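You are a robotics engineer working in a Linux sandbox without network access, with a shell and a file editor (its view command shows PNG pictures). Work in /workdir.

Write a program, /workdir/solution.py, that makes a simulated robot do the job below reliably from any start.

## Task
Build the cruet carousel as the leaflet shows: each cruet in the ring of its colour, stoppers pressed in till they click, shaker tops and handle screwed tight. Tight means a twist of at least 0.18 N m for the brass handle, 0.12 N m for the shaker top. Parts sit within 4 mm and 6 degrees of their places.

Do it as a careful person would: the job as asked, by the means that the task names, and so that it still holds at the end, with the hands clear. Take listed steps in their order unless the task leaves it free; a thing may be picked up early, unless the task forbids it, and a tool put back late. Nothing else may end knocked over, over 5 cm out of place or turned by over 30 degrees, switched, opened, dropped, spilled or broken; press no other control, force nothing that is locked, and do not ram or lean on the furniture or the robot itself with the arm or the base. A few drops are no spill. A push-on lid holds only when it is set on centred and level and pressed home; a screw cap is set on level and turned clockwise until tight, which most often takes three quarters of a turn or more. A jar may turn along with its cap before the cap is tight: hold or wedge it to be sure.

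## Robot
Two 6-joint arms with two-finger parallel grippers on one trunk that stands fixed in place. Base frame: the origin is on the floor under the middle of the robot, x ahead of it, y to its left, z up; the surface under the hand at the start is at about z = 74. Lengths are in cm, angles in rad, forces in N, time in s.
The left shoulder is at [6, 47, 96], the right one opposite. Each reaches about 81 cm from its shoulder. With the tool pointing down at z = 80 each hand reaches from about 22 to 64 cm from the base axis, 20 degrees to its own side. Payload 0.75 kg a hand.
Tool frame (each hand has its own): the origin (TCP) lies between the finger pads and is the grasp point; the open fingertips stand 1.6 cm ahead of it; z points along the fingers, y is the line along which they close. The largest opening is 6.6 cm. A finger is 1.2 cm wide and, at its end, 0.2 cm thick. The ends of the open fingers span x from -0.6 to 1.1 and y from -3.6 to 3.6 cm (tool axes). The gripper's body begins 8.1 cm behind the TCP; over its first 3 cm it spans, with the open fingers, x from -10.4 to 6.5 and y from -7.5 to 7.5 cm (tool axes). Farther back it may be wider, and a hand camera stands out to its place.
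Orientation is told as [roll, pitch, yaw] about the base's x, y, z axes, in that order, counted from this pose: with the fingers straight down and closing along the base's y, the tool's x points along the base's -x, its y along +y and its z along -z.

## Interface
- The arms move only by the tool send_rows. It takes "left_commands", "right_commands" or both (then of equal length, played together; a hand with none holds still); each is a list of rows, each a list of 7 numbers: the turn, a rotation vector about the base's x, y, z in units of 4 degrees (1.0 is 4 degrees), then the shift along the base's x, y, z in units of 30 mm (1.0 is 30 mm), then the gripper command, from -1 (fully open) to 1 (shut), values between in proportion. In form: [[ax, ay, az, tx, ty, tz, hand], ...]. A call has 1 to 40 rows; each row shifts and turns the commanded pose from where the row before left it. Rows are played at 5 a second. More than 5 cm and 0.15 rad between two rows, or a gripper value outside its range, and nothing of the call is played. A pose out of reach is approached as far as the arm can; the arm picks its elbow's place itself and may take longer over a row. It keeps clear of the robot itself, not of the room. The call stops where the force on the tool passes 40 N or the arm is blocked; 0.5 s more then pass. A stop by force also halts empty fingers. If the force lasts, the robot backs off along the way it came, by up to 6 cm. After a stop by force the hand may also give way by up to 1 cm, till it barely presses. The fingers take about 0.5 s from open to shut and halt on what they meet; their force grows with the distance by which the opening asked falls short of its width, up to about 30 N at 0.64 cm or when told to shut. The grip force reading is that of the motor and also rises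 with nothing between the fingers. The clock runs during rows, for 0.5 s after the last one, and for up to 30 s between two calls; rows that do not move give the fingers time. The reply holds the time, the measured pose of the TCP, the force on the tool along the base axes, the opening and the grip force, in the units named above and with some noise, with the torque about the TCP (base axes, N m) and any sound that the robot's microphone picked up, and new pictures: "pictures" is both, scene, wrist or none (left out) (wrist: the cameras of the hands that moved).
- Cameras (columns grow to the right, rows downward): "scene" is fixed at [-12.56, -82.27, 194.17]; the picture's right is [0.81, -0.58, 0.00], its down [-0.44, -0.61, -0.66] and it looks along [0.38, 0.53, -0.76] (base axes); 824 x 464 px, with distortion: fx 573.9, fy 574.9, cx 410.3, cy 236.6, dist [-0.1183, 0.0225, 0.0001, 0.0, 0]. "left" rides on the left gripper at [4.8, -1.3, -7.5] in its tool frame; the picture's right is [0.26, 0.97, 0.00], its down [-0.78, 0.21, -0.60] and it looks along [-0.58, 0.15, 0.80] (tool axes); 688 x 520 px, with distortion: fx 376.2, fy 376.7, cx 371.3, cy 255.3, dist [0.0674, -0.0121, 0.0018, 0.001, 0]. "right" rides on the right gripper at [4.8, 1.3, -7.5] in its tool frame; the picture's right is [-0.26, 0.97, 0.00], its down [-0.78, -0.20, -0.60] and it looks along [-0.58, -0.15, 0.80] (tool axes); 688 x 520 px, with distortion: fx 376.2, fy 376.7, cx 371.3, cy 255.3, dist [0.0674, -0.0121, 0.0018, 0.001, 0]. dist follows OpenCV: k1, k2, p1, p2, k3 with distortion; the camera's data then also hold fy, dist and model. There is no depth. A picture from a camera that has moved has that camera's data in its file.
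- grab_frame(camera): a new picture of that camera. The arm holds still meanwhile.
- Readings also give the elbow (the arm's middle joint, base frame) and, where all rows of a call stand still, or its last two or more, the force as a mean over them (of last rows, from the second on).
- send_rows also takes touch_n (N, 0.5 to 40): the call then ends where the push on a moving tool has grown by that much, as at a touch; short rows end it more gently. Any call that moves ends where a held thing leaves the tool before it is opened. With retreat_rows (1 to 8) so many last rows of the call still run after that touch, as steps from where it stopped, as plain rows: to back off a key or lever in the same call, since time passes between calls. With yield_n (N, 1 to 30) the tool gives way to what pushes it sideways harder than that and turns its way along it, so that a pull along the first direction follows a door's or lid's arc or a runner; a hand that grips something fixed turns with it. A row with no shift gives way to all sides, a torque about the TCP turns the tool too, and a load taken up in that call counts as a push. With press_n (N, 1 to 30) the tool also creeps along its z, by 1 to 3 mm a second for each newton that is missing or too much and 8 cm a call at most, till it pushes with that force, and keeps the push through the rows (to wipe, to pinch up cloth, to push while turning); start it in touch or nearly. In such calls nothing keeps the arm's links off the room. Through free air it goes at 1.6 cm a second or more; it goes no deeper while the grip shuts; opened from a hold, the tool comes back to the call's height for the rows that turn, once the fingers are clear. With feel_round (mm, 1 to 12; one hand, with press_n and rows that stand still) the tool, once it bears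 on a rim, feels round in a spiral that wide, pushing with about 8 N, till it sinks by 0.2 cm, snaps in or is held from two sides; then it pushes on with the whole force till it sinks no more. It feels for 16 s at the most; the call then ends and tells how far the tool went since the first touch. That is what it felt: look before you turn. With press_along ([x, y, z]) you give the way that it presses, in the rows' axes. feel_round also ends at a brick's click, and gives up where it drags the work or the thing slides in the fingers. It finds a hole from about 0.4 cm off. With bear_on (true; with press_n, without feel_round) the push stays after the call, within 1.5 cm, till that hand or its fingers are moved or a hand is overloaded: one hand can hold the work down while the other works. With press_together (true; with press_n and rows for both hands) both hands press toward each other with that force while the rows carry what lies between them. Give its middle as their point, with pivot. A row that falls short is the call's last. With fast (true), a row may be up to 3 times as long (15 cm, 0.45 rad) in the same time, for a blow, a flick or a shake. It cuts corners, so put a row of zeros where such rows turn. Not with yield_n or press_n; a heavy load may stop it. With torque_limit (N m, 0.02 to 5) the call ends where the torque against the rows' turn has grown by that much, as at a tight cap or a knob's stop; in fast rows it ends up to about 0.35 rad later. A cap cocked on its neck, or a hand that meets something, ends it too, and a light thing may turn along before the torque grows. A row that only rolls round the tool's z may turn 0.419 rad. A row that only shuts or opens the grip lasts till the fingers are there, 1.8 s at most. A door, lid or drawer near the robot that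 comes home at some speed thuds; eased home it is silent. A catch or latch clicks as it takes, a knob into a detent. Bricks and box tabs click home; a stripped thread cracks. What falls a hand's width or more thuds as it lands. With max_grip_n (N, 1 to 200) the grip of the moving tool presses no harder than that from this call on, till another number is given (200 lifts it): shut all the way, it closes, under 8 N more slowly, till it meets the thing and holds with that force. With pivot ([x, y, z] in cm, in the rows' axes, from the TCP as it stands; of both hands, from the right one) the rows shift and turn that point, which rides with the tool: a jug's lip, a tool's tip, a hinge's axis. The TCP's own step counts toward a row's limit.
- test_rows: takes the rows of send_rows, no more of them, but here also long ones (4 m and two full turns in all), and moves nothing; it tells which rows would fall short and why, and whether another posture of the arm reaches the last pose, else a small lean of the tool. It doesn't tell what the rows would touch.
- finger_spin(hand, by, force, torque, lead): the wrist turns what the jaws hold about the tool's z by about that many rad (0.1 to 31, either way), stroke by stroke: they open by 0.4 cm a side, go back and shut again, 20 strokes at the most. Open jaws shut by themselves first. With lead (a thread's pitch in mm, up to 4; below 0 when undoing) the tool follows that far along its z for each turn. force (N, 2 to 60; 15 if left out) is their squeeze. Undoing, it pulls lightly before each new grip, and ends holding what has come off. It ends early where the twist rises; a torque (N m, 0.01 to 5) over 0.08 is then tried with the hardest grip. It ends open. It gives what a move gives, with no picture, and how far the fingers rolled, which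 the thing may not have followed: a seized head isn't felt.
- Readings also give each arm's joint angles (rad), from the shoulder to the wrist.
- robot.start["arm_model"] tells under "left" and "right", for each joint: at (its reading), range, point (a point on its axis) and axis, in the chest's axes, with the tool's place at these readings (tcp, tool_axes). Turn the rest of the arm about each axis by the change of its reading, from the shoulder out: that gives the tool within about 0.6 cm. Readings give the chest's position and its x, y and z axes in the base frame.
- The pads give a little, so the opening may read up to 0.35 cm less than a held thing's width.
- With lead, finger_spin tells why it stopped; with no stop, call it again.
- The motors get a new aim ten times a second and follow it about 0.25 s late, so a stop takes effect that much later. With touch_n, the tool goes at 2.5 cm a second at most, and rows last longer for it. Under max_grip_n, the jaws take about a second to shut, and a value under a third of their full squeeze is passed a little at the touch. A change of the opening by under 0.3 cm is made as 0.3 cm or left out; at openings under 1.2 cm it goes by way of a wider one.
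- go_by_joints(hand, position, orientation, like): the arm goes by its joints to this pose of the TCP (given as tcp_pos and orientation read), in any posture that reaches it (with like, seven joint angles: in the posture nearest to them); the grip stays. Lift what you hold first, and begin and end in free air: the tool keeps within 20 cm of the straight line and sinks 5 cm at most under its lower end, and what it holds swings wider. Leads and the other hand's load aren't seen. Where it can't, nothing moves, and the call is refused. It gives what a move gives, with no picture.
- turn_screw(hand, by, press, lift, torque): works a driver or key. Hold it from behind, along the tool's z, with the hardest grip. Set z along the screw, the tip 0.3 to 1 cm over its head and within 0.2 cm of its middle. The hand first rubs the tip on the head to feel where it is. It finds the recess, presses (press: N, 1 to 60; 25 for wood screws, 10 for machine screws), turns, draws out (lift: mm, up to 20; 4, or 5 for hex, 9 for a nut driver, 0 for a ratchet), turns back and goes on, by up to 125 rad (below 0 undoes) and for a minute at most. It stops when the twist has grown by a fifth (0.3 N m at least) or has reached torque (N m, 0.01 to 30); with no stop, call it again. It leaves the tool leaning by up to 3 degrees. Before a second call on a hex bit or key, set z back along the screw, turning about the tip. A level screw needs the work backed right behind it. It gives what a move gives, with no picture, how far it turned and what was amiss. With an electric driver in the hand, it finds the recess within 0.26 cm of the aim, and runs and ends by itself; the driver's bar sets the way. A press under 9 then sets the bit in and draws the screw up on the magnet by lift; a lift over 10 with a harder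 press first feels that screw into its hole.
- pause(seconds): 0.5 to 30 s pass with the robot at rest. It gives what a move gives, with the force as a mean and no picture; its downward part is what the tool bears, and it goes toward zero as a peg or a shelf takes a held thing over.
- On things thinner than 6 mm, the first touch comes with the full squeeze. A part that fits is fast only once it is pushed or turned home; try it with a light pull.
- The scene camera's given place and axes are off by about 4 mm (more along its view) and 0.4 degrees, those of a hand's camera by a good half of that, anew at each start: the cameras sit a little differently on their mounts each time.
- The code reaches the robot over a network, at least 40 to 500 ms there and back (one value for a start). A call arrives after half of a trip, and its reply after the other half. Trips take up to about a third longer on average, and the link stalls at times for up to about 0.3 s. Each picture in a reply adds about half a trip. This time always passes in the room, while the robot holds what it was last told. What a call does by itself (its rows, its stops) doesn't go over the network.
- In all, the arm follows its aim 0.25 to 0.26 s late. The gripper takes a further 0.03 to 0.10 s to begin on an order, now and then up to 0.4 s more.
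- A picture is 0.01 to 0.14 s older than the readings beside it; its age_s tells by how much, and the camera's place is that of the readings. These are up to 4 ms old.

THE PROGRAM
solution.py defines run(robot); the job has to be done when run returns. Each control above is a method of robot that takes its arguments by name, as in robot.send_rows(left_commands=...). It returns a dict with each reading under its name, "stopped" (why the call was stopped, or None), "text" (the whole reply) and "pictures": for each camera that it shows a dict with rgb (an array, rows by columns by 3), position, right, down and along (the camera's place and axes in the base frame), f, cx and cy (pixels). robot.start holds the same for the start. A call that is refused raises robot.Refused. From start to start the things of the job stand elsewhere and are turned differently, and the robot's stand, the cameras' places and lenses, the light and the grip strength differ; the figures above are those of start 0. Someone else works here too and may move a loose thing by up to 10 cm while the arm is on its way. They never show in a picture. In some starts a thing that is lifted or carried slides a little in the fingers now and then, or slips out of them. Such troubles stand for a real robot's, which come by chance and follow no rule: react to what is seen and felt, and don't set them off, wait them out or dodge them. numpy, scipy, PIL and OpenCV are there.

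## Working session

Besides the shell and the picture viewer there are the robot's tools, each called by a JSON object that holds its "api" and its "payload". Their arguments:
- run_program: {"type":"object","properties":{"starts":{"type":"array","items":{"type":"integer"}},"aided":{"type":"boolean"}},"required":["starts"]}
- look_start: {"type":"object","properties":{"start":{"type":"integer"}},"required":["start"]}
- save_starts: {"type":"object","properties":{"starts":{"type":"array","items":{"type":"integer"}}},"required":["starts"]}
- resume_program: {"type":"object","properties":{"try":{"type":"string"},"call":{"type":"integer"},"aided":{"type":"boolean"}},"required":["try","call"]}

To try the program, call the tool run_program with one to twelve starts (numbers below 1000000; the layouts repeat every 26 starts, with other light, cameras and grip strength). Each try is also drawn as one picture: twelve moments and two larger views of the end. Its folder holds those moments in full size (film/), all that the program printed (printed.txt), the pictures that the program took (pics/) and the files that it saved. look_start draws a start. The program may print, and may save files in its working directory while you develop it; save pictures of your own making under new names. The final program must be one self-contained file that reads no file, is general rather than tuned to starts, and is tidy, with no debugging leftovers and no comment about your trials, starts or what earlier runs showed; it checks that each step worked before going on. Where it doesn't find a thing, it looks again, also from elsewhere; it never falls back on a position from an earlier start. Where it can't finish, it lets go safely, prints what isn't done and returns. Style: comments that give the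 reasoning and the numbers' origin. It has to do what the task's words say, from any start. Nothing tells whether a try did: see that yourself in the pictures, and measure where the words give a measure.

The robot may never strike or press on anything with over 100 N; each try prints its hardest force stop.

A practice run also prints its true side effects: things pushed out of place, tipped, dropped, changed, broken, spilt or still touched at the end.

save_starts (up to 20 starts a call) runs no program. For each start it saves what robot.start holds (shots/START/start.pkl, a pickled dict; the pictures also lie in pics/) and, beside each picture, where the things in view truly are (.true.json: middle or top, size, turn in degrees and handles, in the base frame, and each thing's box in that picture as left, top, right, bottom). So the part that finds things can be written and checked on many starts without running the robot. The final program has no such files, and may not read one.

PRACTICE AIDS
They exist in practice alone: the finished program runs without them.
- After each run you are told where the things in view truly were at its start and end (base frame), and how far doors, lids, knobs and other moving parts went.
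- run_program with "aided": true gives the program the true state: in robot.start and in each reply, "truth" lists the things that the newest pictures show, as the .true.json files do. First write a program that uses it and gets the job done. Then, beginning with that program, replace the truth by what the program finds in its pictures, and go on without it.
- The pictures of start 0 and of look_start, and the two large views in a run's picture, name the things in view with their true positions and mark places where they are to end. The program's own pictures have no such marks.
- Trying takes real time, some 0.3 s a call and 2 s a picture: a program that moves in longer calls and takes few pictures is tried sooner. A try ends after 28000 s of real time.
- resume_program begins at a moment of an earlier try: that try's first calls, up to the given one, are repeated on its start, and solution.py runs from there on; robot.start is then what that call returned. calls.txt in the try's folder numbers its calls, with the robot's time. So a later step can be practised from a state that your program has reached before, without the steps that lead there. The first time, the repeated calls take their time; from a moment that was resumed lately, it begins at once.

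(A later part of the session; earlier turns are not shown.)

```bash
cd /workdir; cat src/m_turn.py
```

```text
STEP = 0.07  # rad between the poses of a turning hand; two of them fit into a row


class Stroke:
    """One grip's worth of turning: the hand's pose at its start, and the angle about centre that it can go."""

    def __init__(self, merit=-math.inf, arm=None, thing=None, start=None, centre=None, angle=0.0):
        self.merit, self.arm, self.thing = merit, arm, thing
        self.start, self.centre, self.angle = start, centre, angle

    def poses(self):
        return [swung(self.start, self.centre, a) for a in np.linspace(0, self.angle, round(abs(self.angle) / STEP) + 1)]


# A thread runs free, grows stiff over its last 30 degrees or so, and then stops dead.
#   pitch: cm a turn.
#   free: the angle (rad) that surely runs free, a little less than the thread's length gives.
#   twist: what the task asks for (N m).
#   push: N, downward. It keeps a shaker from spinning along in its ring while the thread runs free.
#   higher: the pads creep down under that push, so they start this much higher (cm).
#   stride: the steps between two readings of the twist, until it grows stiff.
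Thread = collections.namedtuple("Thread", "pitch free twist push higher stride")
THREADS = {"handle": Thread(0.14, 26.0, 0.18, 2.0, 0.0, 6),
           "top": Thread(0.35, 8.4, 0.12, 5.0, 0.45, 3)}


class Wrench:
    """Turns a gripped part clockwise and feels when it is tight."""

    FRICTION = 0.035  # what the wrist reads while a thread runs free (N m); a reading scatters by as much
    PROOF = 0.3  # it is tight once a run of readings lies this much, in all, above the twist asked for

    def __init__(self, thread, seat):
        self.thread, self.seat = thread, seat
        self.free, self.surplus = thread.free, 0.0

    def runs_free(self):
        return self.seat.turned < self.free

    def felt(self, arm):
        """The twist about the upright, from the last joint alone: the others' friction is far larger."""
        axis = arm.read_pose().R[:, 2]
        return float(np.dot(arm.reading("ft_torque"), axis) / axis[2]) - self.FRICTION

    def descent(self, steps):
        return self.thread.pitch * STEP * steps / (2 * math.pi)

    def note(self, steps):
        self.seat.turned += STEP * steps
        self.seat.proud = max(0.0, self.seat.proud - self.descent(steps))

    def turn(self, arm, poses):
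        """One stroke through these poses. Tightening gets a stroke of its own, for the sake of a fresh grip."""
        height = arm.pose().p[2]
        poses = [Pose([*pose.p[:2], height - self.descent(k)], pose.R) for k, pose in enumerate(poses)]
        if self.runs_free():
            self.run_down(arm, poses)
        else:
            self.tighten(arm, poses)

    def run_down(self, arm, poses):
        steps = min(len(poses) - 1, math.ceil((self.free - self.seat.turned) / STEP))
        if arm.bear(poses[steps % 2:steps + 1:2], -UP * self.thread.push, torque_limit=0.4):
            steps = int(np.argmin([np.linalg.norm(pose.R - arm.pose().R) for pose in poses]))
            self.free = 0.0  # the rest has to go by feel
        self.note(steps)

    def tighten(self, arm, poses):
        """Turns on by feel, till the part is tight, the poses are used up or the grip has given way."""
        done, steps = 0, 1
        # Fingers that lose their hold on the knurl's flats close a little.
        while steps and self.seat.loose and arm.opening > arm.width - 0.15:
            if arm.bear(poses[done + steps:done:-2][::-1], -UP * self.thread.push):
                return
            self.note(steps)
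            twist = self.felt(arm)
            if done:  # the first step only takes up the play
                self.surplus = max(0.0, self.surplus + twist - self.thread.twist)
            self.seat.loose = self.surplus < self.PROOF
            done += steps
            steps = min(1 if twist > 0.06 or self.surplus else self.thread.stride, len(poses) - 1 - done)


class Turner(Hands):
    """Work on parts that are mounted: dragging, turning, screwing and pressing."""

    def hover_over(self, arm, thing, poses, opening):
        """Takes a hand to above the first of the poses at a mounted part; returns how far a new look shifts the part."""
        before = thing.pose.p
        self.bench.watch(arm, thing.middle(), poses[::8] + poses[-1:])
        arm.ask_opening(opening)
        self.bench.travel(arm, self.over(arm, poses[0]))
        views = self.bench.views(arm)
        self.see_carousel(views)
        seat = self.carousel.seats.get(thing)
        if seat and seat.loose:
            if not (self.carousel.measure(views, thing, seat) and seat.holds(thing)):
                self.carousel.arrange()  # the hand may hide it; if it has gone, the fingers will tell
            thing.pose.p[2] = seat.place(seat.proud)[2]  # the turns made tell this better than the pictures
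        return thing.pose.p - before

    def drag(self, place):
        """Slides the bare foot over the table by its spindle."""
        foot = self.carousel.foot
        plan = self.bench.plan(foot, frames_at(place), 6.0)
        if not plan.sound():
            raise Trouble("the foot is out of reach")
        arm, start, end = plan.arm, plan.take @ plan.grip, plan.put @ plan.grip
        shift = self.hover_over(arm, foot, [start, end], plan.opening)
        self.close_on(arm, "foot", start.shifted(shift), 30)
        hold = arm.pose().inverse() @ foot.pose
        way = [arm.chain.true_pose(q) for q in arm.way(arm.joints(), arm.must_reach(end), 0.7)]
        arm.bear(way, 7.0 * unit(end.p - start.p))  # the foot's friction, by how far the soft arm trails without this
        foot.pose.p = (arm.pose() @ hold).p
        self.carousel.arrange()
        self.let_go(arm)

    def spin_stroke(self, angle):
        """The best grip, on the rotor's hub or on a cruet, for spinning the rotor by as much of angle as can be."""
        bench, centre, best = self.bench, self.carousel.foot.pose.p, Stroke()
        angles = np.linspace(0, angle, round(abs(angle) / 0.1) + 1)
        for thing in [part for part in self.carousel.seats if part is self.carousel.rotor or part.kind in CRUETS]:
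            posts, own = bench.posts(thing), thing.posts()
            for lean, arm in itertools.product((0.0, 0.15, 0.3, 0.45, 0.6), bench.arms):
                grip = grip_pose(thing.kind, lean)
                for start in [frame @ grip for frame in frames_at(thing.pose.p)]:
                    poses = list(itertools.takewhile(lambda pose: arm.reach_left(pose.shifted(UP * 4.0)) > 0.3,
                                                     (swung(start, centre, a) for a in angles)))
                    merit = abs(angles[len(poses) - 1]) - 1.5 * lean if poses else -math.inf
                    if merit > best.merit + 0.01 and arm.turns_through(poses):
                        clear = hand_gap(start, [open_for(thing.kind)], posts, own)
                        merit += min(0.0, 3.0 * (clear - 0.7))
                        if merit > best.merit and clear > 0.4:
                            best = Stroke(merit, arm, thing, start, centre, angles[len(poses) - 1])
        return best

    def bring_round(self, seat, arm):
        """Spins the rotor till a seat faces an arm."""
        for _ in range(5):
            angle = self.carousel.spin_to_face(seat.place(), arm)
            stroke = self.spin_stroke(angle) if abs(angle) > 0.5 else Stroke()
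            if abs(stroke.angle) < 0.25:
                return
            shift = self.hover_over(stroke.arm, stroke.thing, stroke.poses(), open_for(stroke.thing.kind))
            # A little higher than for lifting: fingertips that bear on the cage would brake it.
            stroke.start, stroke.centre = stroke.start.shifted(shift + UP * 0.1), self.carousel.foot.pose.p
            self.close_on(stroke.arm, stroke.thing.kind, stroke.start, 30)
            # The hand strays by up to a centimetre on the way round; a push keeps a cruet down in its ring.
            stroke.arm.bear(stroke.poses(), -UP * (6.0 if stroke.thing.kind in CRUETS else 0.0))
            self.carousel.arrange(stroke.angle)
            self.let_go(stroke.arm)
            self.see_carousel(self.bench.views(stroke.arm))

    def screw_stroke(self, thing):
        """The longest clockwise stroke with the least lean."""
        bench, best = self.bench, Stroke()
        posts, own, opening = bench.posts(thing), thing.posts(), GRIPS[thing.kind][0] + RELEASE
        for lean, arm in itertools.product((0.0, 0.1, 0.2, 0.3, 0.45, 0.6), [a for a in bench.arms if a is not bench.holder]):
            # It is gripped on the wrist's own axis, which then does nearly all the turning.
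            grip = grip_pose(thing.kind, lean, 0.05).shifted(UP * THREADS[thing.kind].higher)
            yaws = arm.bearing(thing.pose.p) - np.arange(-26, 27) * 0.1
            poses = [Pose(thing.pose.p, turn(UP * yaw)) @ grip for yaw in yaws]
            # Over a long turn the wrist drifts by a centimetre, and the elbow must not come straight.
            free = [arm.reach_left(pose.shifted(UP * 2.0)) > 0.9 and arm.joints_for(pose) is not None
                    and hand_gap(pose, [opening], posts, own) > 0.4 for pose in poses]
            for ok, run in itertools.groupby(zip(free, poses), lambda pair: pair[0]):
                run = [pose for _, pose in run]
                angle = 0.1 * (len(run) - 1)
                merit = min(angle, 3.0) + 0.02 * angle - 3.0 * lean + 0.02 * min(arm.reach_left(run[0]), 5.0)
                if ok and angle > 0.45 and merit > best.merit:
                    best = Stroke(merit, arm, thing, run[0], thing.pose.p, -angle)
        return best

    def side_hold(self, top):
        """The best way for a level hand to hold the shaker under a top, with the other in reach of that: (merit, arm, pose)."""
        bench, shaker, best = self.bench, self.carousel.seats[top].host, (-math.inf, None, None)
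        # The fingers lie midway between the ring and the top, their tips 1.1 cm past the shaker's axis.
        R = attitude(0.0, LEVEL)
        grip = Pose(UP * 2.7 - R @ [PAD_X, 0.0, TIP_Z - 1.1], R)
        posts, opening = bench.posts(shaker, top), open_for(shaker.kind, 1.0)
        for arm, frame in itertools.product(bench.arms, frames_at(shaker.pose.p)):
            pose = frame @ grip
            q = arm.joints_for(pose, -1.0)
            if q is not None:
                clear = min(hand_gap(pose.shifted(UP * up), [opening], posts) for up in (0.0, 3.0))
                # Along a radius, the rotor gives way to whichever finger touches first.
                inward = pose.R[:, 2] @ unit((self.carousel.foot.pose.p - shaker.pose.p) * [1, 1, 0])
                far = max(0.0, bench.other(arm).distance(shaker.pose.p) - 57.0)
                merit = inward + 5.0 * min(clear - 0.4, 0.0) - 0.1 * abs(q[3]) - 0.05 * far
                best = max(best, (merit, arm, pose), key=lambda b: b[0])
        return best

    def hold_shaker(self, top):
        """A shaker would spin in its ring before its top is tight, so one hand holds it from the side."""
        bench, seat = self.bench, self.carousel.seats[top]
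        if self.side_hold(top)[0] < 0.3:
            self.bring_round(seat, max(bench.arms, key=lambda a: a.distance(self.carousel.foot.pose.p)))
        merit, arm, pose = self.side_hold(top)
        if merit < -1.0:
            raise Trouble("there is no room to hold the %s shaker" % seat.host.kind)
        bench.park(bench.other(arm))
        arm.ask_opening(open_for(seat.host.kind, 1.0))
        bench.park(arm, -1.0)
        bench.observer = None
        bench.travel(arm, self.over(arm, pose))
        self.close_on(arm, seat.host.kind, pose, 200)
        bench.holder = arm

    def withdraw(self, arm):
        """Takes the level hand away. The other, which works over it, has to leave first."""
        self.bench.park(self.bench.other(arm))
        self.bench.holder = None
        self.let_go(arm)
        self.bench.park(arm)

    def screw(self, thing):
        """Turns a part down its thread, stroke by stroke, till it is tight."""
        bench, seat = self.bench, self.carousel.seats[thing]
        wrench = Wrench(THREADS[thing.kind], seat)
        limit, strokes = seat.turned + 2.0 * wrench.free, 0
        if thing.kind == "top" and wrench.runs_free() and self.screw_stroke(thing).merit < 2.0:
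            self.bring_round(seat, min(bench.arms, key=lambda a: a.distance(self.carousel.foot.pose.p)))
        while seat.loose:
            strokes += 1
            if seat.turned > limit or strokes > 25:
                raise Trouble("the %s does not get tight" % thing.kind)
            if thing.kind == "top" and not (wrench.runs_free() or bench.holder):
                self.hold_shaker(thing)
            stroke = self.screw_stroke(thing)
            if stroke.arm is None:
                raise Trouble("there is no room to turn the %s" % thing.kind)
            poses = stroke.poses()
            shift = self.hover_over(stroke.arm, thing, poses, GRIPS[thing.kind][0] + RELEASE)
            poses = [pose.shifted(shift) for pose in poses]
            self.close_on(stroke.arm, thing.kind, poses[0], 200)
            wrench.turn(stroke.arm, poses)
            self.let_go(stroke.arm)
        seat.proud = 0.0
        if bench.holder:
            self.withdraw(bench.holder)

    def press(self, thing):
        """Presses a stopper in with the tips of the shut fingers, harder and harder till it clicks."""
        bench, link, best = self.bench, self.bench.link, (-math.inf, None, None)
        for lean, arm in itertools.product((0.0, 0.15, 0.3, 0.45, 0.6), bench.arms):
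            R = attitude(0.0, lean)  # a leaning tip bears on its corner
            grip = Pose(UP * thing.height - R @ [PAD_X + min(3.0 * lean, 0.6), 0.0, TIP_Z], R)
            merit, frame = best_stance(arm, frames_at(thing.pose.p), grip, [0.0], bench.posts(thing), None, 3.0)
            if merit - lean > best[0]:
                best = (merit - lean, arm, frame @ grip)
        _, arm, goal = best
        if arm and not link.clicked:  # it may have clicked as it was set in
            goal = goal.shifted(self.hover_over(arm, thing, [goal], 4.0))
            arm.shut(30)
            arm.line_up(goal.shifted(UP * 0.4), 0.15)
            for force in (10.0, 15.0, 20.0, 25.0):
                if link.clicked or arm.bear([goal], -UP * force):
                    break
            arm.relax()
            bench.rise(arm)
        if not link.clicked:
            raise Trouble("the stopper has not clicked")
        seat = self.carousel.seats[thing]
        link.clicked, seat.loose, seat.proud = False, False, 0.0
```

```bash
cd /workdir; cat src/z_run.py; cat dev/wrap.py
```

```text
# The leaflet's order, after the foot; within a group any order will do.
ORDER = (("cage",), ("ball",), ("platter",), ("collar",), ("handle",), CRUETS, ("lid",), ("stopper",), ("top",))
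PATIENCE = 10  # tries without progress, after which the job is given up


class Job(Turner):
    """The leaflet's steps. What is done next follows from what is seen to be done, so trouble only sets it back."""

    def __init__(self, robot):
        super().__init__(robot)
        self.foot_placed = False
        self.checked = True

    def unmounted(self, kind):
        return [thing for thing in self.bench.things if thing.kind == kind and thing not in self.carousel.seats]

    def missing(self, kinds):
        """A kind for each part of these kinds that is neither mounted nor known to lie somewhere."""
        return [kind for kind in kinds for _ in range(self.carousel.lacks(kind) - len(self.unmounted(kind)))]

    def due(self):
        """The kinds of the parts that may be mounted next."""
        groups = ([kind for kind in kinds if self.carousel.lacks(kind)] for kinds in ORDER)
        return next(filter(None, groups), [])

    def find_parts(self):
        self.scout.take_stock()
        self.carousel.foot, = self.unmounted("foot")
        self.scout.find(self.missing(COUNTS))

    def place_foot(self):
        """Draws the foot to where both arms can work on it, clear of the trays and of what lies about."""
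        bench, foot = self.bench, self.carousel.foot
        # The table ends 3.6 cm before the trays, and the arms' plate needs some distance.
        front = max(33.0, min(tray.border(1.0)[0][:, 0].min() for tray in bench.trays) + 5.5)
        places = np.array([(x, y, TABLE) for x in np.arange(front, 64.0, 0.5) for y in np.arange(-20.0, 20.0, 0.5)])
        ways = foot.pose.p + np.linspace(0.3, 1.0, 4)[:, None, None] * (places - foot.pose.p)
        rooms = [tray.outside(ways) - 0.3 for tray in bench.trays]
        rooms += [thing.away(ways) - thing.radius - 1.0 for thing in bench.things if thing is not foot]
        room = np.min(rooms, axis=(0, 1)) - foot.radius

        def cost(points):
            left, right = (arm.distance(points) for arm in bench.arms)
            # The right arm has most to do; and whichever is nearer should reach the handle without a lean.
            return np.maximum(left, right + 1.0) + 0.3 * np.maximum(np.minimum(left, right), 54.0)

        costs = cost(places) + 0.1 * foot.away(places) + 5.0 * np.maximum(1.5 - room, 0.0)
        if costs.min() < cost(foot.pose.p) - 2.0:
            self.drag(places[costs.argmin()])
            self.checked = False
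        self.foot_placed = True

    def best_plan(self, thing, seat):
        return self.bench.plan(thing, frames_at(seat.place(max(seat.lowest, 0.0))), seat.catches[0] + 2.5)

    def fit_one(self):
        """Mounts whichever of the parts that are due is easiest just now, or sets one up for that."""
        carousel, kinds = self.carousel, self.due()
        if self.missing(kinds):  # what else is missing may lie in the way
            self.scout.find(self.missing(COUNTS))
        things = sorted((thing for kind in kinds for thing in self.unmounted(kind)), key=lambda t: -t.away(carousel.foot.pose.p))
        if not things:
            raise Trouble("a %s can't be found" % kinds[0])
        things = [thing for thing in things if thing.away(carousel.foot.pose.p) < 10.0] or things  # it may block a seat
        nearest = {thing.kind: thing for thing in things if thing.upright()}
        if not nearest:
            return self.set_up(things[-1])
        options = [(self.best_plan(thing, seat), thing, seat) for kind, thing in nearest.items() for seat in carousel.open_seats(kind)]
        plan, thing, seat = max(options, key=lambda option: option[0].merit)
        if carousel.foot.away(seat.place()) > 1.0:
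            # Spin the rotor first where that makes the work a good deal easier.
            arm = plan.arm or min(self.bench.arms, key=lambda a: a.distance(thing.middle()))
            angle = carousel.spin_to_face(seat.place(), arm)
            carousel.arrange(angle)
            gain = self.best_plan(thing, seat).merit - max(plan.merit, -10.0)
            carousel.arrange(-angle)
            if gain > 0.35:
                self.bring_round(seat, arm)
                plan = self.best_plan(thing, seat)
        if not plan.sound():
            return self.set_up(thing)
        self.mount(thing, seat, plan)
        self.checked = self.due() != ["platter"]  # a last look at the balls before it covers them

    def fasten(self):
        thing = next(thing for thing, seat in self.carousel.seats.items() if seat.loose)
        if thing.kind == "stopper":
            self.press(thing)
        else:
            self.screw(thing)
            self.checked = False

    def shows(self, views):
        """Whether the views show the carousel. A platter that has gone missing may have slid down the spindle."""
        for seat in self.carousel.open_seats("platter") if "platter" in self.missing(self.due()) else ():
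            platter = Thing("platter", Pose(seat.place()))
            if self.carousel.takes(views, platter, seat):
                self.bench.things.append(platter)
        return self.carousel.see(views)

    def overview(self):
        """Pictures of the carousel from three sides. If it has been moved, it is searched for."""
        carousel, scout = self.carousel, self.scout
        views = scout.views_around(carousel.foot.pose.p, [(0, 0)] * 3, 30.0)
        if self.shows(views):
            return views
        disc, before = carousel.rotor or carousel.foot, carousel.foot.pose
        for chart in scout.searches(before.p):
            for trial in candidates(chart, disc.kind, Pose(UP * disc.pose.p[2]), scout.free(chart, 5.0, *carousel.parts()), 1):
                carousel.foot.pose = Pose(trial.pose.p, before.R)
                carousel.arrange()
                views = scout.views_around(trial.pose.p, [(0, 0)] * 3, 30.0)
                if self.shows(views):
                    self.foot_placed = bool(carousel.seats)
                    return views
        carousel.foot.pose = before
        carousel.arrange()
        raise Trouble("the carousel can't be found")

    def review(self):
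        """Looks the carousel over, and brings the notes on what is mounted up to date."""
        carousel, views = self.carousel, self.overview()
        if carousel.rotor and carousel.rotor.kind == "platter" and not carousel.rings:
            carousel.read_rings(views)
        hosts = [seat.host for seat in carousel.seats.values()]
        for thing, seat in list(carousel.seats.items()):
            if seat.turned and not seat.loose:  # a third of a centimetre is more than the pictures err by
                seat.loose = carousel.measure(views, thing, seat) and thing.pose.p[2] > seat.place()[2] + 0.33
            trapped = (thing is carousel.rotor or thing in hosts or seat.turned > math.pi
                       or (thing.kind == "collar" and not carousel.lacks("handle"))
                       or (thing.kind == "stopper" and not seat.loose))
            if not (trapped or (carousel.measure(views, thing, seat) and seat.holds(thing))):
                del carousel.seats[thing]
                self.scout.miss(thing)
        # A part that has gone missing may lie in its seat, or askew on it.
        for kind in set(self.missing(self.due())):
            for seat in carousel.open_seats(kind):
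                thing = Thing(kind, Pose(seat.place()))
                if self.missing([kind]) and carousel.measure(views, thing, seat) and self.scout.looks_right(thing, views):
                    self.bench.things.append(thing)
                    if seat.holds(thing):
                        carousel.add(thing, seat)
        carousel.arrange()

    def free_hand(self, arm):
        """Sets down what a hand holds, or notes what it has lost, and lifts it clear."""
        if arm.held and arm.has_lost():
            arm.held.pose = arm.held_pose()
            self.scout.miss(arm.held)
            arm.held = None
        if arm.held:
            self.put_back(arm)
        elif arm.bend < 0:
            self.withdraw(arm)
        else:
            self.let_go(arm)

    def upper_first(self):
        """The arms in the order in which they can leave the work."""
        return sorted(self.bench.arms, key=lambda arm: -arm.bend)

    def steps_left(self):
        """What is still to be done, in order, as (words, action)."""
        carousel = self.carousel
        steps = [("find the parts", self.find_parts)] * (carousel.foot is None)
        steps += [("place the foot", self.place_foot)] * (not self.foot_placed)
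        steps += [("fasten the " + thing.kind, self.fasten) for thing, seat in carousel.seats.items() if seat.loose]
        steps += [("mount a " + kind, self.fit_one) for kinds in ORDER for kind in kinds for _ in range(carousel.lacks(kind))]
        return steps

    def advance(self):
        """After trouble, or work that may have shifted something, it looks the carousel over; else it does a step."""
        if self.checked:
            return self.steps_left()[0][1]()
        for arm in self.upper_first():
            self.free_hand(arm)
        if self.carousel.foot:
            self.review()
        self.checked = True

    def work(self):
        fewest, idle = math.inf, 0
        while (self.steps_left() or not self.checked) and idle < 2 * PATIENCE:
            try:
                self.advance()
            except Trouble as trouble:
                print("Looking again, since %s." % trouble)
                self.checked = False
            left = len(self.steps_left())
            fewest, idle = min(fewest, left), 0 if left < fewest else idle + 1

    def clear_hand(self, arm):
        """Leaves a hand empty and away from the work, whatever has happened."""
        try:
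            self.free_hand(arm)
        except Trouble:  # then its load is lowered right here, till it rests on something
            pose = arm.pose()
            arm.push(pose.shifted(UP * (TRAY + TIP_Z - pose.p[2])), touch_n=12)
            self.let_go(arm)
        self.bench.park(arm)


def run(robot):
    job = Job(robot)
    job.work()
    for arm in job.upper_first():
        try:
            job.clear_hand(arm)
        except Trouble as trouble:
            print("The %s hand stays where it is, since %s." % (arm.side, trouble))
    left = [words for words, _ in job.steps_left()] + ["check the result"] * (not job.checked)
    print("Not done: %s." % "; ".join(left) if left else "The carousel is built.")


# ---------------------------------------------------------------- development wrapper
import pickle as _pk, time as _tm, os as _os, glob as _gl, sys as _sy, traceback as _tb, resource as _rs
np.set_printoptions(precision=2, suppress=True, linewidth=220)
class _Late(BaseException): pass
class _D: troubles = 0; until = 1e18; n = 0; link = None; depth = 0; pending = None; f = None; job = None; last = ''
def _log(*a):
    if _D.f is None: _D.f = open('log.txt', 'w')
    print('%4d %6.1f %s' % (_D.n, _D.link.reply['t'] if _D.link else 0, ' ' * _D.depth) + ' '.join(str(x) for x in a), file=_D.f, flush=True)
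def _sh(x):
    if isinstance(x, Arm): return x.side[0].upper()
    if isinstance(x, Thing): return '%s%s' % (x.kind, x.pose.p) + ('' if x.pose.tilt() < .03 else '/%.0fdeg' % math.degrees(x.pose.tilt()))
    if isinstance(x, Pose): return '%s/%.2f' % (x.p, math.acos(np.clip(-x.R[2, 2], -1, 1)))
    if isinstance(x, Seat): return 'seat%s' % x.place()
    if isinstance(x, Plan): return 'plan(%.2f %s %s)' % (x.merit, x.arm and x.arm.side[0], x.grip and '%.2f' % math.acos(np.clip(-x.grip.R[2, 2], -1, 1)))
    if isinstance(x, Stroke): return 'stroke(%.2f %s %s %.2f %s)' % (x.merit, x.arm and x.arm.side[0], x.thing and x.thing.kind, x.angle, x.start and _sh(x.start))
    if isinstance(x, (float, np.floating)): return '%.2f' % x
    if isinstance(x, np.ndarray): return str(x) if x.ndim == 1 else '.'
    if isinstance(x, (list, tuple)): return '[%s]' % ' '.join(map(_sh, x)) if len(x) < 4 else '[%d]' % len(x)
    if isinstance(x, (View, Chart)): return 'v'
    return str(x)
def _trace(cls, names, after=None):
    for name in names.split():
        if not hasattr(cls, name): continue
        def make(fn, name):
            def wrapped(self, *a, **k):
                _log('>' + name, *map(_sh, ((self,) if isinstance(self, Arm) else ()) + a)); _D.depth += 1; c = _tm.process_time()
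                try: r = fn(self, *a, **k)
                finally: _D.depth -= 1
                c = _tm.process_time() - c
                if r is not None or c > 5: _log('<' + name, _sh(r), 'cpu %.0f' % c if c > 2 else '')
                return r
            return wrapped
        setattr(cls, name, make(getattr(cls, name), name))
def _after(cls, names, fn):
    for name in names.split():
        def make(old, name):
            def wrapped(self, *a, **k):
                r = old(self, *a, **k); s = fn(self, r, *a, **k)
                if s: _log('.' + name, s)
                return r
            return wrapped
        if hasattr(cls, name): setattr(cls, name, make(getattr(cls, name), name))
def _miss(arm, goal):
    pt = arm.hold.p if arm.held else np.zeros(3)
    return '%s miss %s F %s' % (_sh(arm), np.round(10 * (arm.pose().apply(pt) - goal.apply(pt)), 1), np.array(arm.reading('wrist_force')))
_after(Arm, 'approach push', lambda s, r, g, *a, **k: _miss(s, g) + ' z %.2f' % g.p[2])
_after(Arm, 'bear', lambda s, r, p, f, **k: _miss(s, p[-1]) + ' n %d f %.0f w %.2f tw %.3f' % (len(p), np.linalg.norm(f), s.opening, np.dot(s.reading('ft_torque'), s.read_pose().R[:, 2]) / s.read_pose().R[2, 2]))
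_after(Arm, 'shut', lambda s, r, *a: 'w %.2f grip %.1f' % (s.opening, s.reading('finger_force')))
_after(Hands, 'look', lambda s, r, arm, *a: '%s hold %s tilt %.1f w %.2f' % (r, arm.hold.p, math.degrees(arm.held_pose().tilt()), arm.opening))
_after(Carousel, 'measure', lambda s, r, v, t, seat: '%s %s off %s tilt %.1f' % (t.kind, r, np.round(10 * (t.pose.p - seat.place()), 1), math.degrees(t.pose.tilt())))
_after(Scout, 'take_stock', lambda s, r: ' '.join(_sh(t) for t in s.bench.things))
_after(Bench, 'watch', lambda s, r, *a: s.observer and _sh(s.observer) + _sh(s.observer.pose()) or 'none')
_after(Carousel, 'read_rings', lambda s, r, *a: str(s.rings))
_trace(Scout, 'take_stock spot miss')
_after(Wrench, 'turn', lambda s, r, *a: 'turned %.2f surplus %.2f loose %s' % (s.seat.turned, s.surplus, s.seat.loose))
_trace(Bench, 'park')
_trace(Hands, 'pick let_go insert mount put_down put_back set_up')
_trace(Turner, 'hover_over drag spin_stroke bring_round screw_stroke screw press')
_trace(Job, 'review overview free_hand')
_look0, _fit0, _call0 = Arm.look, fit, Link.call
def _look(self):
    v = _look0(self); v.n, v.side = _D.n, self.side
    with open('views.pkl', 'ab') as f:
        _pk.dump(dict(n=v.n, side=v.side, q=v.q, tool=(v.read_tool.p, v.read_tool.R), opening=v.opening, read=(v.read.p, v.read.R), focal=v.focal, centre=v.centre, dist=v.dist), f)
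    return v
Arm.look = _look
def fit(loose, views, others=(), *a, **k):
    before = [g[0].pose.p.copy() for g, _ in loose]
    r = _fit0(loose, views, others, *a, **k)
    if len(views) <= 4:
        _log('  fit', ' '.join('%s %.2f' % (t.kind[:4], x) for t, x in r.items()), *[np.round(10 * (g[0].pose.p - b), 1) for (g, _), b in zip(loose, before)])
        _D.pending = dict(views=[(v.n, v.side, [(p.p, p.R) for p, _ in v.other_hands]) for v in views], arms={x.side: (x.chain.errors.copy(), x.chain.white) for x in _D.job.bench.arms},
                          things=[(t.kind, t.pose.p.copy(), t.pose.R.copy(), t in r) for t in dict.fromkeys([*r, *others])])
    return r
def _call(self, name, **k):
    _D.link = self
    if _D.pending:
        with open('fits.pkl', 'ab') as f: _pk.dump(_D.pending, f)
        _D.pending = None
    if _tm.time() > _D.until: _D.until += 1e9; raise _Late()
    _D.n += 1
    r = _call0(self, name, **k)
    odd = [l for l in r['text'].splitlines() if l.startswith('heard')] + ([r['stopped']] if r['stopped'] else [])
    if odd: _log('!!', *odd)
    with open('calls.pkl', 'ab') as f: _pk.dump((_D.n, name, k, {a: b for a, b in r.items() if a != 'pictures'}), f)
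    return r
Link.call = _call
def print(*a, _p=print, **k):
    if 'file' not in k: _log('PRINT', *a); a = ('[%d]' % _D.n,) + a
    _p(*a, **k)
class _P(_pk.Pickler):
    def persistent_id(self, o):
        if isinstance(o, type) and globals().get(o.__name__) is o: return ('class', o.__name__)
        if o is _D.link.robot: return ('robot', 0)
        for k, v in KINDS.items():
            if o is v: return ('kind', k)
class _U(_pk.Unpickler):
    def persistent_load(self, i):
        return globals()[i[1]] if i[0] == 'class' else _D.robot if i[0] == 'robot' else KINDS[i[1]]
_run0 = run
def run(robot):
    _D.robot = robot
    first = 0
    if robot.start['t'] > 0:
        key = np.r_[robot.start['left_tcp_pos'], robot.start['right_tcp_pos'], robot.start['t'] / 10]
        def far(f): return np.linalg.norm(np.array(_os.path.basename(f)[:-4].split('_')[3:], float) - key)
        f = min(sorted(_gl.glob('/workdir/runs/*/st/s_*.pkl'), reverse=True), key=far)
        first, _D.n, job = _U(open(f, 'rb')).load(); job.bench.link.reply.update(robot.start)
        print('resumed', f[14:34], 'gap %.2f' % far(f))
    else:
        job = Job(robot)
    _D.job, _D.link = job, job.bench.link
    _os.makedirs('st', exist_ok=True)
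    cfg = eval(open('/workdir/dev/cfg').read()); start = int(_os.getcwd().split('start')[-1])
    _D.until = _tm.time() + 60 * cfg.get('minutes', 70); _D.k = first; mode = cfg.get(start, '')
    if mode.startswith('push'): THREADS['top'] = THREADS['top']._replace(pushes=tuple(map(float, mode.split()[1:])))
    advance = Job.advance
    def stepped(self):
        R = _D.link.reply; R.pop('pictures', None)
        key = np.r_[R['left_tcp_pos'], R['right_tcp_pos'], R['t'] / 10]
        with open('st/s_%d_%d_%s.pkl' % (_D.k, _D.n, '_'.join('%.2f' % x for x in key)), 'wb') as f: _P(f).dump((_D.k, _D.n, job))
        what = self.steps_left()[0][0] if self.checked else 'check'
        _log('== STEP', _D.k, what, 'cpu %.0f' % _tm.process_time(), 'MB', _rs.getrusage(0).ru_maxrss // 1024, 'min %.1f' % ((_tm.time() - t0) / 60)); _D.k += 1
        if what == cfg.get('stop') or _D.troubles > cfg.get('troubles', 7): raise _Late()
        try:
            if not (mode and _experiment(self, mode, what)): advance(self)
        except Trouble: _D.troubles += 1; raise
        except Exception:
            _D.troubles += 3
            _log(_tb.format_exc()); raise Trouble('CRASH ' + _tb.format_exc()[-300:])
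    Job.advance = stepped; t0 = _tm.time(); Job.__new__ = lambda *a: job; Job.__init__ = lambda *a: None
    try:
        _run0(robot)
        if cfg.get('wedge') and not job.steps_left():
            try: _wedge(job, start)
            except Exception as e: _log('WEDGE', _tb.format_exc())
            for arm in job.bench.arms: job.clear_hand(arm)
    except _Late: print('wrapper stop')
    _log('== END cpu %.0f' % _tm.process_time(), 'MB', _rs.getrusage(0).ru_maxrss // 1024, 'min %.1f' % ((_tm.time() - t0) / 60))
def _lay(job, thing, flip):
    for yaws in (np.arange(12) * math.pi / 6,):
        spots = job.free_spots(thing, job.bench.arms)
        if flip: frames = [f for s in spots for f in frames_at(s + UP * thing.height, -UP)]
        else: frames = [f for s in spots[:2] for y in yaws for p in [resting(thing.kind, rests(thing.kind)[1], s, y)] for f in frames_at(p.p, p.R[:, 2])]
        plan = job.bench.plan(thing, frames, 3.0); _log('lay', _sh(plan))
        if plan.sound():
            job.pick(thing, plan); job.put_down(plan.arm, plan.put, (plan.put @ plan.grip).R); return True
def _experiment(job, mode, what):
    if mode == 'presslid' and what == 'mount a stopper' and not hasattr(job, 'did'):
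        job.did = 1; lid = [t for t in job.carousel.seats if t.kind == 'lid'][0]
        try: job.press(lid); print('LID CLICKED')
        except Trouble as e: print('LID:', e)
        return True
    if mode.startswith('topple') and what == 'place the foot':
        for word in mode.split()[1:]:
            kind = word.rstrip('!'); _log('== TOPPLE', word)
            for stage in range(7):
                try:
                    for arm in job.bench.arms:
                        if stage: job.free_hand(arm)
                    job.scout.find(job.missing([kind]))
                    thing = min(job.unmounted(kind), key=lambda t: t.pose.R[2, 2])
                    if stage == 0:
                        if thing.upright(): _lay(job, thing, False)
                        if word[-1] == '!': _lay(job, thing, True)
                        job.scout.miss(thing)
                    elif thing.upright(): print('UP', word, stage); break
                    else: job.set_up(thing)
                except (Trouble, ValueError) as e: print('topple', word, stage, repr(e))
        raise _Late()
def _wedge(job, start):
    thing = [t for t in job.carousel.seats if t.kind == 'top'][-1]
    S = [(15, 0), (15, 4), (15, -4), (12, 4), (12, 7), (15, 7), (10, 5), (15, 2), (12, -4), (13, 10)]
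    S = [S[i] for i in np.random.default_rng(start).permutation(len(S))]
    for k in range(4):
        if not S: break
        stroke = job.screw_stroke(thing); poses, arm = stroke.poses(), stroke.arm
        shift = job.hover_over(arm, thing, poses, GRIPS['top'][0] + RELEASE)
        poses = [p.shifted(shift) for p in poses]
        job.close_on(arm, 'top', poses[0], 200)
        floor, h = poses[0].p[2] - 0.53, arm.pose().p[2]
        poses = [Pose([*p.p[:2], h], p.R) for p in poses]; done = 0; w = Wrench(THREADS['top'], None)
        out = (thing.pose.p - job.carousel.foot.pose.p) * [1, 1, 0] / RING_CIRCLE
        while S and done + 18 < len(poses) and arm.pose().p[2] > floor:
            P, s = S.pop(); T = []; z0 = arm.pose().p[2]
            for _ in range(6):
                if arm.bear(poses[done + 3:done:-2][::-1], out * s - UP * P): break
                done += 3; T.append(w.felt(arm))
                if arm.pose().p[2] < floor: break
            _log('EXP', P, s, 'T', np.round(100 * np.array(T)).astype(int).tolist(), 'dz %.1f' % (10 * (arm.pose().p[2] - z0)), 'dr %.1f' % (10 * (arm.pose().p - poses[done].p) @ out))
        job.let_go(arm)
```

```bash
cd /workdir; cat src/k_carousel.py src/l_hands.py
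```

```text
# Per kind (cm): the height of its seat over its host's underside, the heights over the seat at which
# it can catch on the way down, how high it stays when merely set on, and how well it has to be lined up.
FITS = {
    "cage": (1.55, (7.6, 5.3), 0.0, 0.14),
    "ball": (0.0, (1.0,), 0.0, 0.2),
    "platter": (3.55, (5.6, 3.3), 0.0, 0.14),
    "collar": (6.88, (2.27,), 0.0, 0.09),
    "handle": (7.68, (1.47,), 0.74, 0.09),
    **dict.fromkeys(CRUETS, (1.03, (0.77,), 0.0, 0.14)),
    "lid": (4.12, (0.68,), 0.0, 0.09),
    "stopper": (6.72, (0.9,), 0.1, 0.09),
    "top": (4.66, (1.34,), 0.51, 0.09),
}
SEEN = 0.25  # the share of its edges that a part shows at least in a single close view
HOSTS = {"lid": ("chilli",), "stopper": ("soy", "vinegar"), "top": ("salt", "pepper")}


class Seat:
    """The place of one part on its host."""

    def __init__(self, kind, host, offset):
        height, self.catches, self.proud, self.tolerance = FITS[kind]
        self.host, self.offset = host, offset + UP * height
        # It is pushed a little onto its rest; a ball is dropped, as the fingers reach below its middle.
        self.lowest = 0.4 if kind == "ball" else self.proud - 0.25
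        # From above, heights err by up to 4 mm; a cruet that has caught on its ring stands 8 mm high.
        self.highest = self.proud + (0.5 if kind in CRUETS else 0.3)
        self.loose = self.proud > 0  # it has yet to be screwed down or pressed in
        self.turned = 0.0

    def place(self, above=0.0):
        return self.host.pose.apply(self.offset) + UP * above

    def holds(self, thing):
        """Whether a thing sits in it: by the task's 4 mm and 6 degrees, but for a thread not yet screwed down."""
        x, y, z = thing.pose.p - self.place()
        return math.hypot(x, y) < 0.4 and -0.3 < z < self.highest and thing.pose.tilt() < 0.1


class Carousel:
    """The foot and the parts on it. They are taken to spin as one with the rotor: the cage, later the platter."""

    def __init__(self, bench):
        self.bench, self.foot = bench, None
        self.seats = {}
        self.covered = {}  # the same for the parts that the platter hides
        self.rotor = None
        self.rings = None  # the cruet that belongs in each of the platter's rings

    def parts(self):
        return [self.foot, *self.seats]

    def lacks(self, kind):
        """How many parts of a kind are still to be mounted."""
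        return COUNTS[kind] - sum(part.kind == kind for part in (*self.covered, *self.seats))

    def open_seats(self, kind):
        if kind == "ball":
            spots = [(self.rotor, offset) for _, offset in self.rotor.pieces[1:]]
        elif kind in CRUETS:
            spots = [(self.rotor, self.rotor.pieces[1 + self.rings.index(kind)][1])]
        else:
            spots = [(part, np.zeros(3)) for part in self.parts() if part.kind in HOSTS.get(kind, ("foot",))]
        taken = [seat.place() for part, seat in self.seats.items() if part.kind == kind]
        seats = [Seat(kind, *spot) for spot in spots]
        return [seat for seat in seats if all(np.linalg.norm(seat.place() - place) > 1.0 for place in taken)]

    def add(self, thing, seat):
        if thing.kind in DECKS:
            self.covered, self.seats, self.rotor = self.seats, {}, thing
            self.bench.things = [other for other in self.bench.things if other not in self.covered]
            self.foot.pose = Pose(self.foot.pose.p, thing.pose.R)
        self.seats[thing] = seat
        self.arrange()

    def remove(self, thing):
        del self.seats[thing]
        if thing is self.rotor:
            self.covered, self.seats, self.rotor = {}, self.covered, next(iter(self.covered), None)
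            self.bench.things += self.seats

    def takes(self, views, thing, seat):
        """Counts a part as mounted if the views show the carousel with the part in its seat."""
        before = self.foot.pose
        self.add(thing, seat)
        if not (self.see(views) and self.measure(views, thing, seat) and seat.holds(thing)):
            self.remove(thing)
            self.foot.pose = before
        self.arrange()
        return thing in self.seats

    def arrange(self, spin=0.0):
        """Stands the foot level on the table, spun on by an angle, and puts each part at its seat."""
        x, y, _ = self.foot.pose.p
        R = turn(UP * (math.atan2(self.foot.pose.R[1, 0], self.foot.pose.R[0, 0]) + spin))
        self.foot.pose = Pose([x, y, TABLE], R)
        for thing, seat in self.seats.items():
            thing.pose = Pose(seat.place(seat.proud), R)

    def find_spin(self, views, reach):
        """Spins it by up to reach to where it matches best; in sectors, as outlines change with the spin."""
        trials, fine = [], np.outer(np.arange(-13, 14) * 0.008, [0, 0, 0, 0, 0, 1])
        for sector in np.arange(-round(reach / 0.2), round(reach / 0.2) + 1) * 0.2:
            self.arrange(sector)
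            twist, score = best_twist(self.parts(), fine, views, self.bench.things)
            trials.append((score - 0.03 * abs(sector), sector + twist[5]))
            self.arrange(-sector)
        self.arrange(max(trials)[1])

    def see(self, views):
        """Finds its place, close to where it was, and its spin; tells whether it shows there."""
        before = self.foot.pose
        for reach in (0.0, 2.5):
            if self.match(views, reach) > SEEN:
                return True
            self.foot.pose = before
            self.arrange()
            for view in views:
                view.update()
        return False

    def match(self, views, reach):
        """Fits it to the views, after a search within reach; returns the share of its edges that show."""
        self.arrange()
        parts, things = self.parts(), self.bench.things
        if reach:  # by the discs' rims alone, which look the same at any spin
            rims = [Thing(part.kind, part.pose, rims_only=True) for part in parts if part.kind in DECKS]
            shift = best_twist(rims, shift_grid(X_AXIS, Y_AXIS, reach, 0.1), views, things)[0]
            self.foot.pose = self.foot.pose.moved(shift)
        if self.rotor:
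            self.find_spin(views, math.pi / (len(self.rotor.pieces) - 1))
        # Play in the wrist puts each view off by up to 6 mm of its own.
        self.arrange()
        shifts = [best_twist(parts, shift_grid(X_AXIS, Y_AXIS, 0.72, 0.08), [view], things)[0][:3] for view in views]
        for view, shift in zip(views, shifts):
            view.shift(shifts[0] - shift)
        self.foot.pose = self.foot.pose.shifted(shifts[0])
        self.find_spin(views, 0.0)
        if self.rings:
            self.count_rings(views)
        return fit([(parts, (0.2, 0.2, 0.05, 0.01, 0.01, 0.02))], views, things, (4, 3, 2), True)[self.rotor or self.foot]

    def measure(self, views, thing, seat):
        """Finds a part that should be at its seat, by itself; tells whether it shows there."""
        things = self.bench.things
        thing.pose = Pose(seat.place(seat.proud), turn(UP * math.atan2(thing.pose.R[1, 0], thing.pose.R[0, 0])))
        if thing.kind == "ball":
            return fit([([thing], (0.1, 0.1, 0, 0, 0, 0))], views, things, (5, 3, 2, 2), True)[thing] > SEEN
        if thing.kind in DECKS:
            find_spin(thing, views)
        rises = np.arange(-0.1, seat.catches[-1] + 0.3, 0.04) - seat.proud
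        scan([thing], np.outer(rises, [0, 0, 1, 0, 0, 0]), views, things)
        share = fit([([thing], (0.15, 0.15, 0.15, 0.03, 0.03, 0.03))], views, things, (5, 3, 2, 2), True)[thing]
        # The rims of an empty seat can pass for those of its part, so they must not show themselves.
        return share > max(SEEN, showing_through(thing, seat.host, views, things) + 0.12)

    def ring_gaps(self, views, kinds):
        """For each ring, how unlike each of these cruets its colour is; zeros for one that does not show."""
        colours = [self.rotor.colours(views, self.bench.things, piece) for piece in range(1, 6)]
        return np.array([[colour_gap(own, kind) if len(own) > 8 else 0.0 for kind in kinds] for own in colours])

    def read_rings(self, views):
        """Gives each ring the cruet of its colour."""
        gaps = self.ring_gaps(views, CRUETS)
        rings, cruets = linear_sum_assignment(gaps)
        if not (gaps.any(axis=1) & (gaps[rings, cruets] < 0.8)).all():
            raise Trouble("the rings' colours are unclear")
        self.rings = [CRUETS[k] for k in cruets]

    def count_rings(self, views):
        """Edges tell the spin only up to a fifth of a turn; the rings' colours tell the rest."""
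        gaps = self.ring_gaps(views, self.rings)
        costs = [np.trace(np.roll(gaps, -fifths, axis=0)) for fifths in range(5)]
        if min(costs) < costs[0] - 0.8:
            self.arrange(np.argmin(costs) * 2 * math.pi / 5)

    def spin_to_face(self, point, arm):
        """The spin that brings a point on the rotor nearest to an arm."""
        x, y, _ = point - self.foot.pose.p
        return wrap(arm.bearing(self.foot.pose.p) + math.pi - math.atan2(y, x))


def slides(tool, part, reach, swing):
    """The twists by which a part can have slid between the pads: along them, and about the line between them."""
    spins = np.outer(np.arange(-round(swing / 0.08), round(swing / 0.08) + 1) * 0.08, tool.R[:, 1])
    shifts = shift_grid(tool.R[:, 0], tool.R[:, 2], reach, max(0.07, reach / 10))
    return np.concatenate([shifts + np.r_[np.cross(spin, part.pose.p - tool.p), spin] for spin in spins])


def swung(pose, centre, angle):
    """A pose turned about the upright line through centre."""
    R = turn(UP * angle)
    return Pose(centre - R @ centre, R) @ pose


class Hands:
    """Taking parts, and putting them down or into their seats."""

    def __init__(self, robot):
        self.bench = Bench(Link(robot))
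        self.scout, self.carousel = Scout(self.bench), Carousel(self.bench)

    def over(self, arm, goal):
        """A pose for the empty hand well above another."""
        top = self.bench.clear_above(arm, goal)
        return arm.within_reach(top.shifted(UP * max(0.0, OVER_TRAYS - top.p[2])))

    def sight(self, thing, views):
        """Finds a loose part close to where it was."""
        things = self.bench.things
        if thing.kind != "ball":
            scan([thing], shift_grid(X_AXIS, Y_AXIS, 0.6, 0.08), views, things)
        if len(thing.pieces) > 1:
            find_spin(thing, views)
        # The hand may shade a ball's glint; if it has gone, the fingers will tell.
        if fit([([thing], (0.25, 0.25, 0, 0, 0, 0.08))], views, things)[thing] < SEEN and thing.kind != "ball":
            self.scout.miss(thing)
            raise Trouble("the %s is not where it was" % thing.kind)

    def see_carousel(self, views):
        if not self.carousel.see(views):
            raise Trouble("the carousel is not where it was")

    def close_on(self, arm, kind, goal, force):
        """Lowers the open hand onto a part and grips it.

        It comes down in stages that each make up for the last one's miss: some parts offer only 7 mm to grip.
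        """
        for pose in (arm.within_reach(self.bench.clear_above(arm, goal)), goal.shifted(UP * 0.5)):
            # The joints' friction can pass for a touch, but not three times over.
            if arm.pose().p[2] > pose.p[2] and all(arm.lower(pose, pace=1.5, touch_n=20) or arm.pose().p[2] > pose.p[2] + 1.0
                                                   for _ in range(3)):
                raise Trouble("the hand met something on its way down to the %s" % kind)
        for _ in range(2):
            if arm.pose().p[2] > goal.p[2] + 0.15:
                arm.lower(goal, pace=0.3)
        arm.shut(force)
        if abs(arm.width - GRIPS[kind][0] + 0.15) > 0.4:  # the pads give by up to 3.5 mm
            raise Trouble("the fingers missed the %s" % kind)

    def pick(self, thing, plan):
        arm, bench, goal = plan.arm, self.bench, plan.take @ plan.grip
        # The camera looks ahead of the fingers, so a hand that leans outward has the part below its picture.
        blind = self.over(arm, goal).local(thing.middle())[0] > 2.5
        if blind:
            self.sight(thing, bench.view_of(thing.middle(), 23.0))
        bench.make_way(arm, thing.middle())
        arm.ask_opening(plan.opening)
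        bench.travel(arm, self.over(arm, goal))
        if not blind:
            self.sight(thing, [arm.look()])
        frame = min(frames_of(thing), key=lambda f: np.linalg.norm(f.R - plan.take.R))
        if plan.opening < open_for(thing.kind):
            arm.line_up(arm.within_reach(bench.clear_above(arm, frame @ plan.grip)), 0.12)
        try:
            self.close_on(arm, thing.kind, frame @ plan.grip, 20 if thing.kind == "ball" else 30)  # a ball can squirt out
        except Trouble:
            self.scout.miss(thing)
            raise
        arm.held, arm.hold = thing, arm.pose().inverse() @ thing.pose
        arm.hold.p[1] -= arm.hold.apply(UP * GRIPS[thing.kind][2])[1]  # the fingers have centred it
        bench.rise(arm)

    def let_go(self, arm):
        """Opens the fingers to where they have most room, lest one of them drags the part along, and lifts the hand."""
        arm.relax()
        pose = arm.pose()
        if arm.held:
            arm.held.pose, arm.held = arm.held_pose(), None
        if arm.grip == 1.0:
            posts = self.bench.posts()
            posts = posts[posts[:, 3] > pose.apply(UP * TIP_Z)[2] + 0.3]
            widths = np.minimum(arm.opening + RELEASE * np.array([1.0, 1.4, 1.9, 2.4]), FULL_OPENING)
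            arm.set_opening(max(widths, key=lambda width: gap(pose.apply(finger_points(width)), posts)))
        self.bench.rise(arm)

    def look(self, arm, host=None):
        """Measures how the part lies in the hand and, in the same pictures, where its host is.

        Tells whether the part shows in the hand about as it was taken.
        """
        views, things, part = self.bench.views(arm), self.bench.things, arm.held
        loose = [([part], (0.1, 0.1, 0.1, 0.03, 0.03, 0.03))]
        if host:
            self.see_carousel(views)
            loose.append((self.carousel.parts(), (0.05, 0.05, 0.03, 0.003, 0.003, 0.01)))
            if host.kind in CRUETS:  # it has 1.3 mm of play in its ring
                scan([host], shift_grid(X_AXIS, Y_AXIS, 0.22, 0.05), views, things)
                loose.append(([host], (0.08, 0.08, 0.03, 0.005, 0.005, 0)))
        tool, trials = views[0].tool, []
        # If it shows poorly, it may have slid in the fingers; but a wide search also finds more by chance.
        for reach, swing, chance in ((0.4, 0.0, 0.0), (1.2, 0.5, 0.04)):
            part.pose = tool @ arm.hold
            if part.kind != "ball":
                scan([part], slides(tool, part, reach, swing), views, things)
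            share = fit(loose, views, things, (4, 3, 2, 2), True)[part]
            trials.append((share - chance, tool.inverse() @ part.pose))
            if share > LIKELY:
                break
        share, hold = max(trials, key=lambda trial: trial[0])
        if share > SEEN:
            arm.hold = hold
        return share > SEEN or part.kind == "ball"

    def passes(self, arm, seat, R, catch, aside):
        """Pushes the part 5 mm past a height at which it could catch; tells whether it went."""
        arm.push(arm.holding_at(seat.place(catch - 0.5) + aside, R), pace=0.5)
        x, y, z = arm.held_pose().p - seat.place()
        return z < catch - 0.17 and math.hypot(x, y) < 0.5

    def insert(self, arm, seat, R):
        """Brings the held part into its seat, with the hand's axes near R."""
        bench, entry = self.bench, seat.catches[0]
        near = arm.holding_at(seat.place(entry + 2.5), R)
        bench.watch(arm, seat.place(entry), [near.shifted(-UP * 2.0), near.shifted(UP * 4.0)])
        top = arm.within_reach(bench.clear_above(arm, near))
        bench.travel(arm, top)
        if top.p[2] > near.p[2] + 0.6:  # the way down passes close by other parts
            self.look(arm, seat.host)
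        for attempt in range(7):
            arm.approach(arm.holding_at(seat.place(entry + 1.0), R), pace=1.5)
            if not self.look(arm, seat.host):
                raise Trouble("the %s does not lie in the hand as it should" % arm.held.kind)
            # After two failures the pictures may be off by a millimetre: try all round.
            aside = heading(2.4 * attempt) * (0.12 if attempt > 1 else 0.0)
            arm.line_up(arm.holding_at(seat.place(entry + 0.35) + aside, R), seat.tolerance)
            if all(self.passes(arm, seat, R, catch, aside) for catch in seat.catches):
                arm.push(arm.holding_at(seat.place(seat.lowest) + aside, R), pace=0.6)
                return
        raise Trouble("the %s does not go in" % arm.held.kind)

    def mount(self, thing, seat, plan):
        """Takes a part to its seat, and makes sure that it stays there."""
        arm = plan.arm
        self.pick(thing, plan)
        self.bench.link.clicked = False
        self.insert(arm, seat, (plan.put @ plan.grip).R)
        self.let_go(arm)
        if not self.carousel.takes(self.bench.views(arm), thing, seat):
            self.scout.miss(thing)
            raise Trouble("the %s does not show in its seat" % thing.kind)

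    def free_spots(self, thing, arms):
        """The roomiest places on the trays for a part, preferring those near it and in easy reach of one of the arms."""
        bench = self.bench
        grid = np.array([(x, y, 0.0) for x in np.arange(-14, 15.0) for y in np.arange(-13, 14.0)])
        spots = np.concatenate([tray.pose.apply(grid) for tray in bench.trays])
        spots[:, 2] = TRAY
        posts = bench.posts(thing)
        posts = posts[posts[:, 3] > TRAY + 0.2]
        room = (np.linalg.norm(spots[:, None, :2] - posts[:, :2], axis=2) - posts[:, 2]).min(axis=1) - thing.size
        far = np.min([arm.distance(spots) for arm in arms], axis=0)
        merit = np.minimum(room, 4.0) - 0.04 * thing.away(spots) - 0.1 * np.abs(far - 46.0) - 100.0 * (room < 0.3)
        best = []
        while len(best) < 3 and (not best or merit.max() > -50.0):
            best.append(spots[merit.argmax()])
            merit[np.linalg.norm(spots - best[-1], axis=1) < 4.0] = -math.inf
        return best

    def put_down(self, arm, frame, R):
        """Sets the held part down in a frame, with the hand's axes near R."""
        bench, thing, axis = self.bench, arm.held, frame.R[:, 2]
        bench.make_way(arm, frame.p)
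        bench.observer = None
        bench.travel(arm, arm.within_reach(bench.clear_above(arm, arm.holding_at(frame.p, R, axis), 2.0)))
        known = self.look(arm)
        arm.approach(arm.holding_at(frame.p + UP * 0.6, R, axis), pace=1.2)
        arm.push(arm.holding_at(frame.p - UP * 0.2, R, axis), pace=0.3)
        self.let_go(arm)
        thing.pose = Pose([*thing.pose.p[:2], frame.p[2]], frame.R)
        if not known:  # a search will tell which way up it is
            self.scout.miss(thing)

    def put_back(self, arm):
        """Returns the held part to a tray, the way up that it is."""
        thing = arm.held
        self.bench.rise(arm)
        thing.pose = arm.held_pose()
        rest = min(rests(thing.kind), key=lambda r: abs(r.tilt() - thing.pose.tilt()))
        frames = [resting(thing.kind, rest, spot, k * math.pi / 12) for spot in self.free_spots(thing, [arm]) for k in range(24)]
        x, y, _ = thing.pose.R[:, 2]
        grip = Pose(thing.pose.p, turn(UP * math.atan2(y, x)) @ rest.R).inverse() @ arm.pose()
        _, frame = best_stance(arm, frames, grip, [arm.opening + RELEASE], self.bench.posts(), None, 3.0)
        if frame is None:
            raise Trouble("there is no place for the %s" % thing.kind)
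        self.put_down(arm, frame, (frame @ grip).R)

    def set_up(self, thing, make_room=True):
        """Moves a part one step nearer to standing upright in a roomy place.

        One that is upside down, or lies where the hand can't raise it, is first laid down crosswise to
        the arm: there the wrist can lean either way. If it is hemmed in, a neighbour is moved instead.
        """
        bench, spots, now = self.bench, self.free_spots(thing, self.bench.arms), thing.pose
        stood = [frame for spot in spots for frame in frames_at(spot)]
        plan = Plan() if thing.inverted() else bench.plan(thing, stood, 3.0)
        for spot, yaw in itertools.product(spots, (1.8, -1.8, 1.2, -1.2, 2.4, -2.4)):
            if plan.sound() or thing.upright():
                break
            bearing = min(bench.arms, key=lambda arm: arm.distance(spot)).bearing(spot)
            laid = thing.pose = resting(thing.kind, rests(thing.kind)[1], spot, bearing + yaw)
            raisable, thing.pose = bench.plan(thing, stood, 3.0).sound(), now
            if raisable:
                plan = max(plan, bench.plan(thing, frames_at(laid.p, laid.R[:, 2]), 3.0), key=lambda p: p.merit)
        if not plan.bearable():
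            others = [t for t in bench.things if t.upright() and t is not thing and t not in self.carousel.parts()]
            others = [t for t in others if t.away(thing.middle()) < t.radius + 10.0]  # as far as the hand's body reaches
            if not (others and make_room):
                self.scout.miss(thing)  # it may have been mistaken, so it is searched for anew
                raise Trouble("there is no clear grip for the %s" % thing.kind)
            return self.set_up(max(others, key=lambda t: t.height - t.away(thing.middle())), False)
        self.pick(thing, plan)
        self.put_down(plan.arm, plan.put, (plan.put @ plan.grip).R)
```

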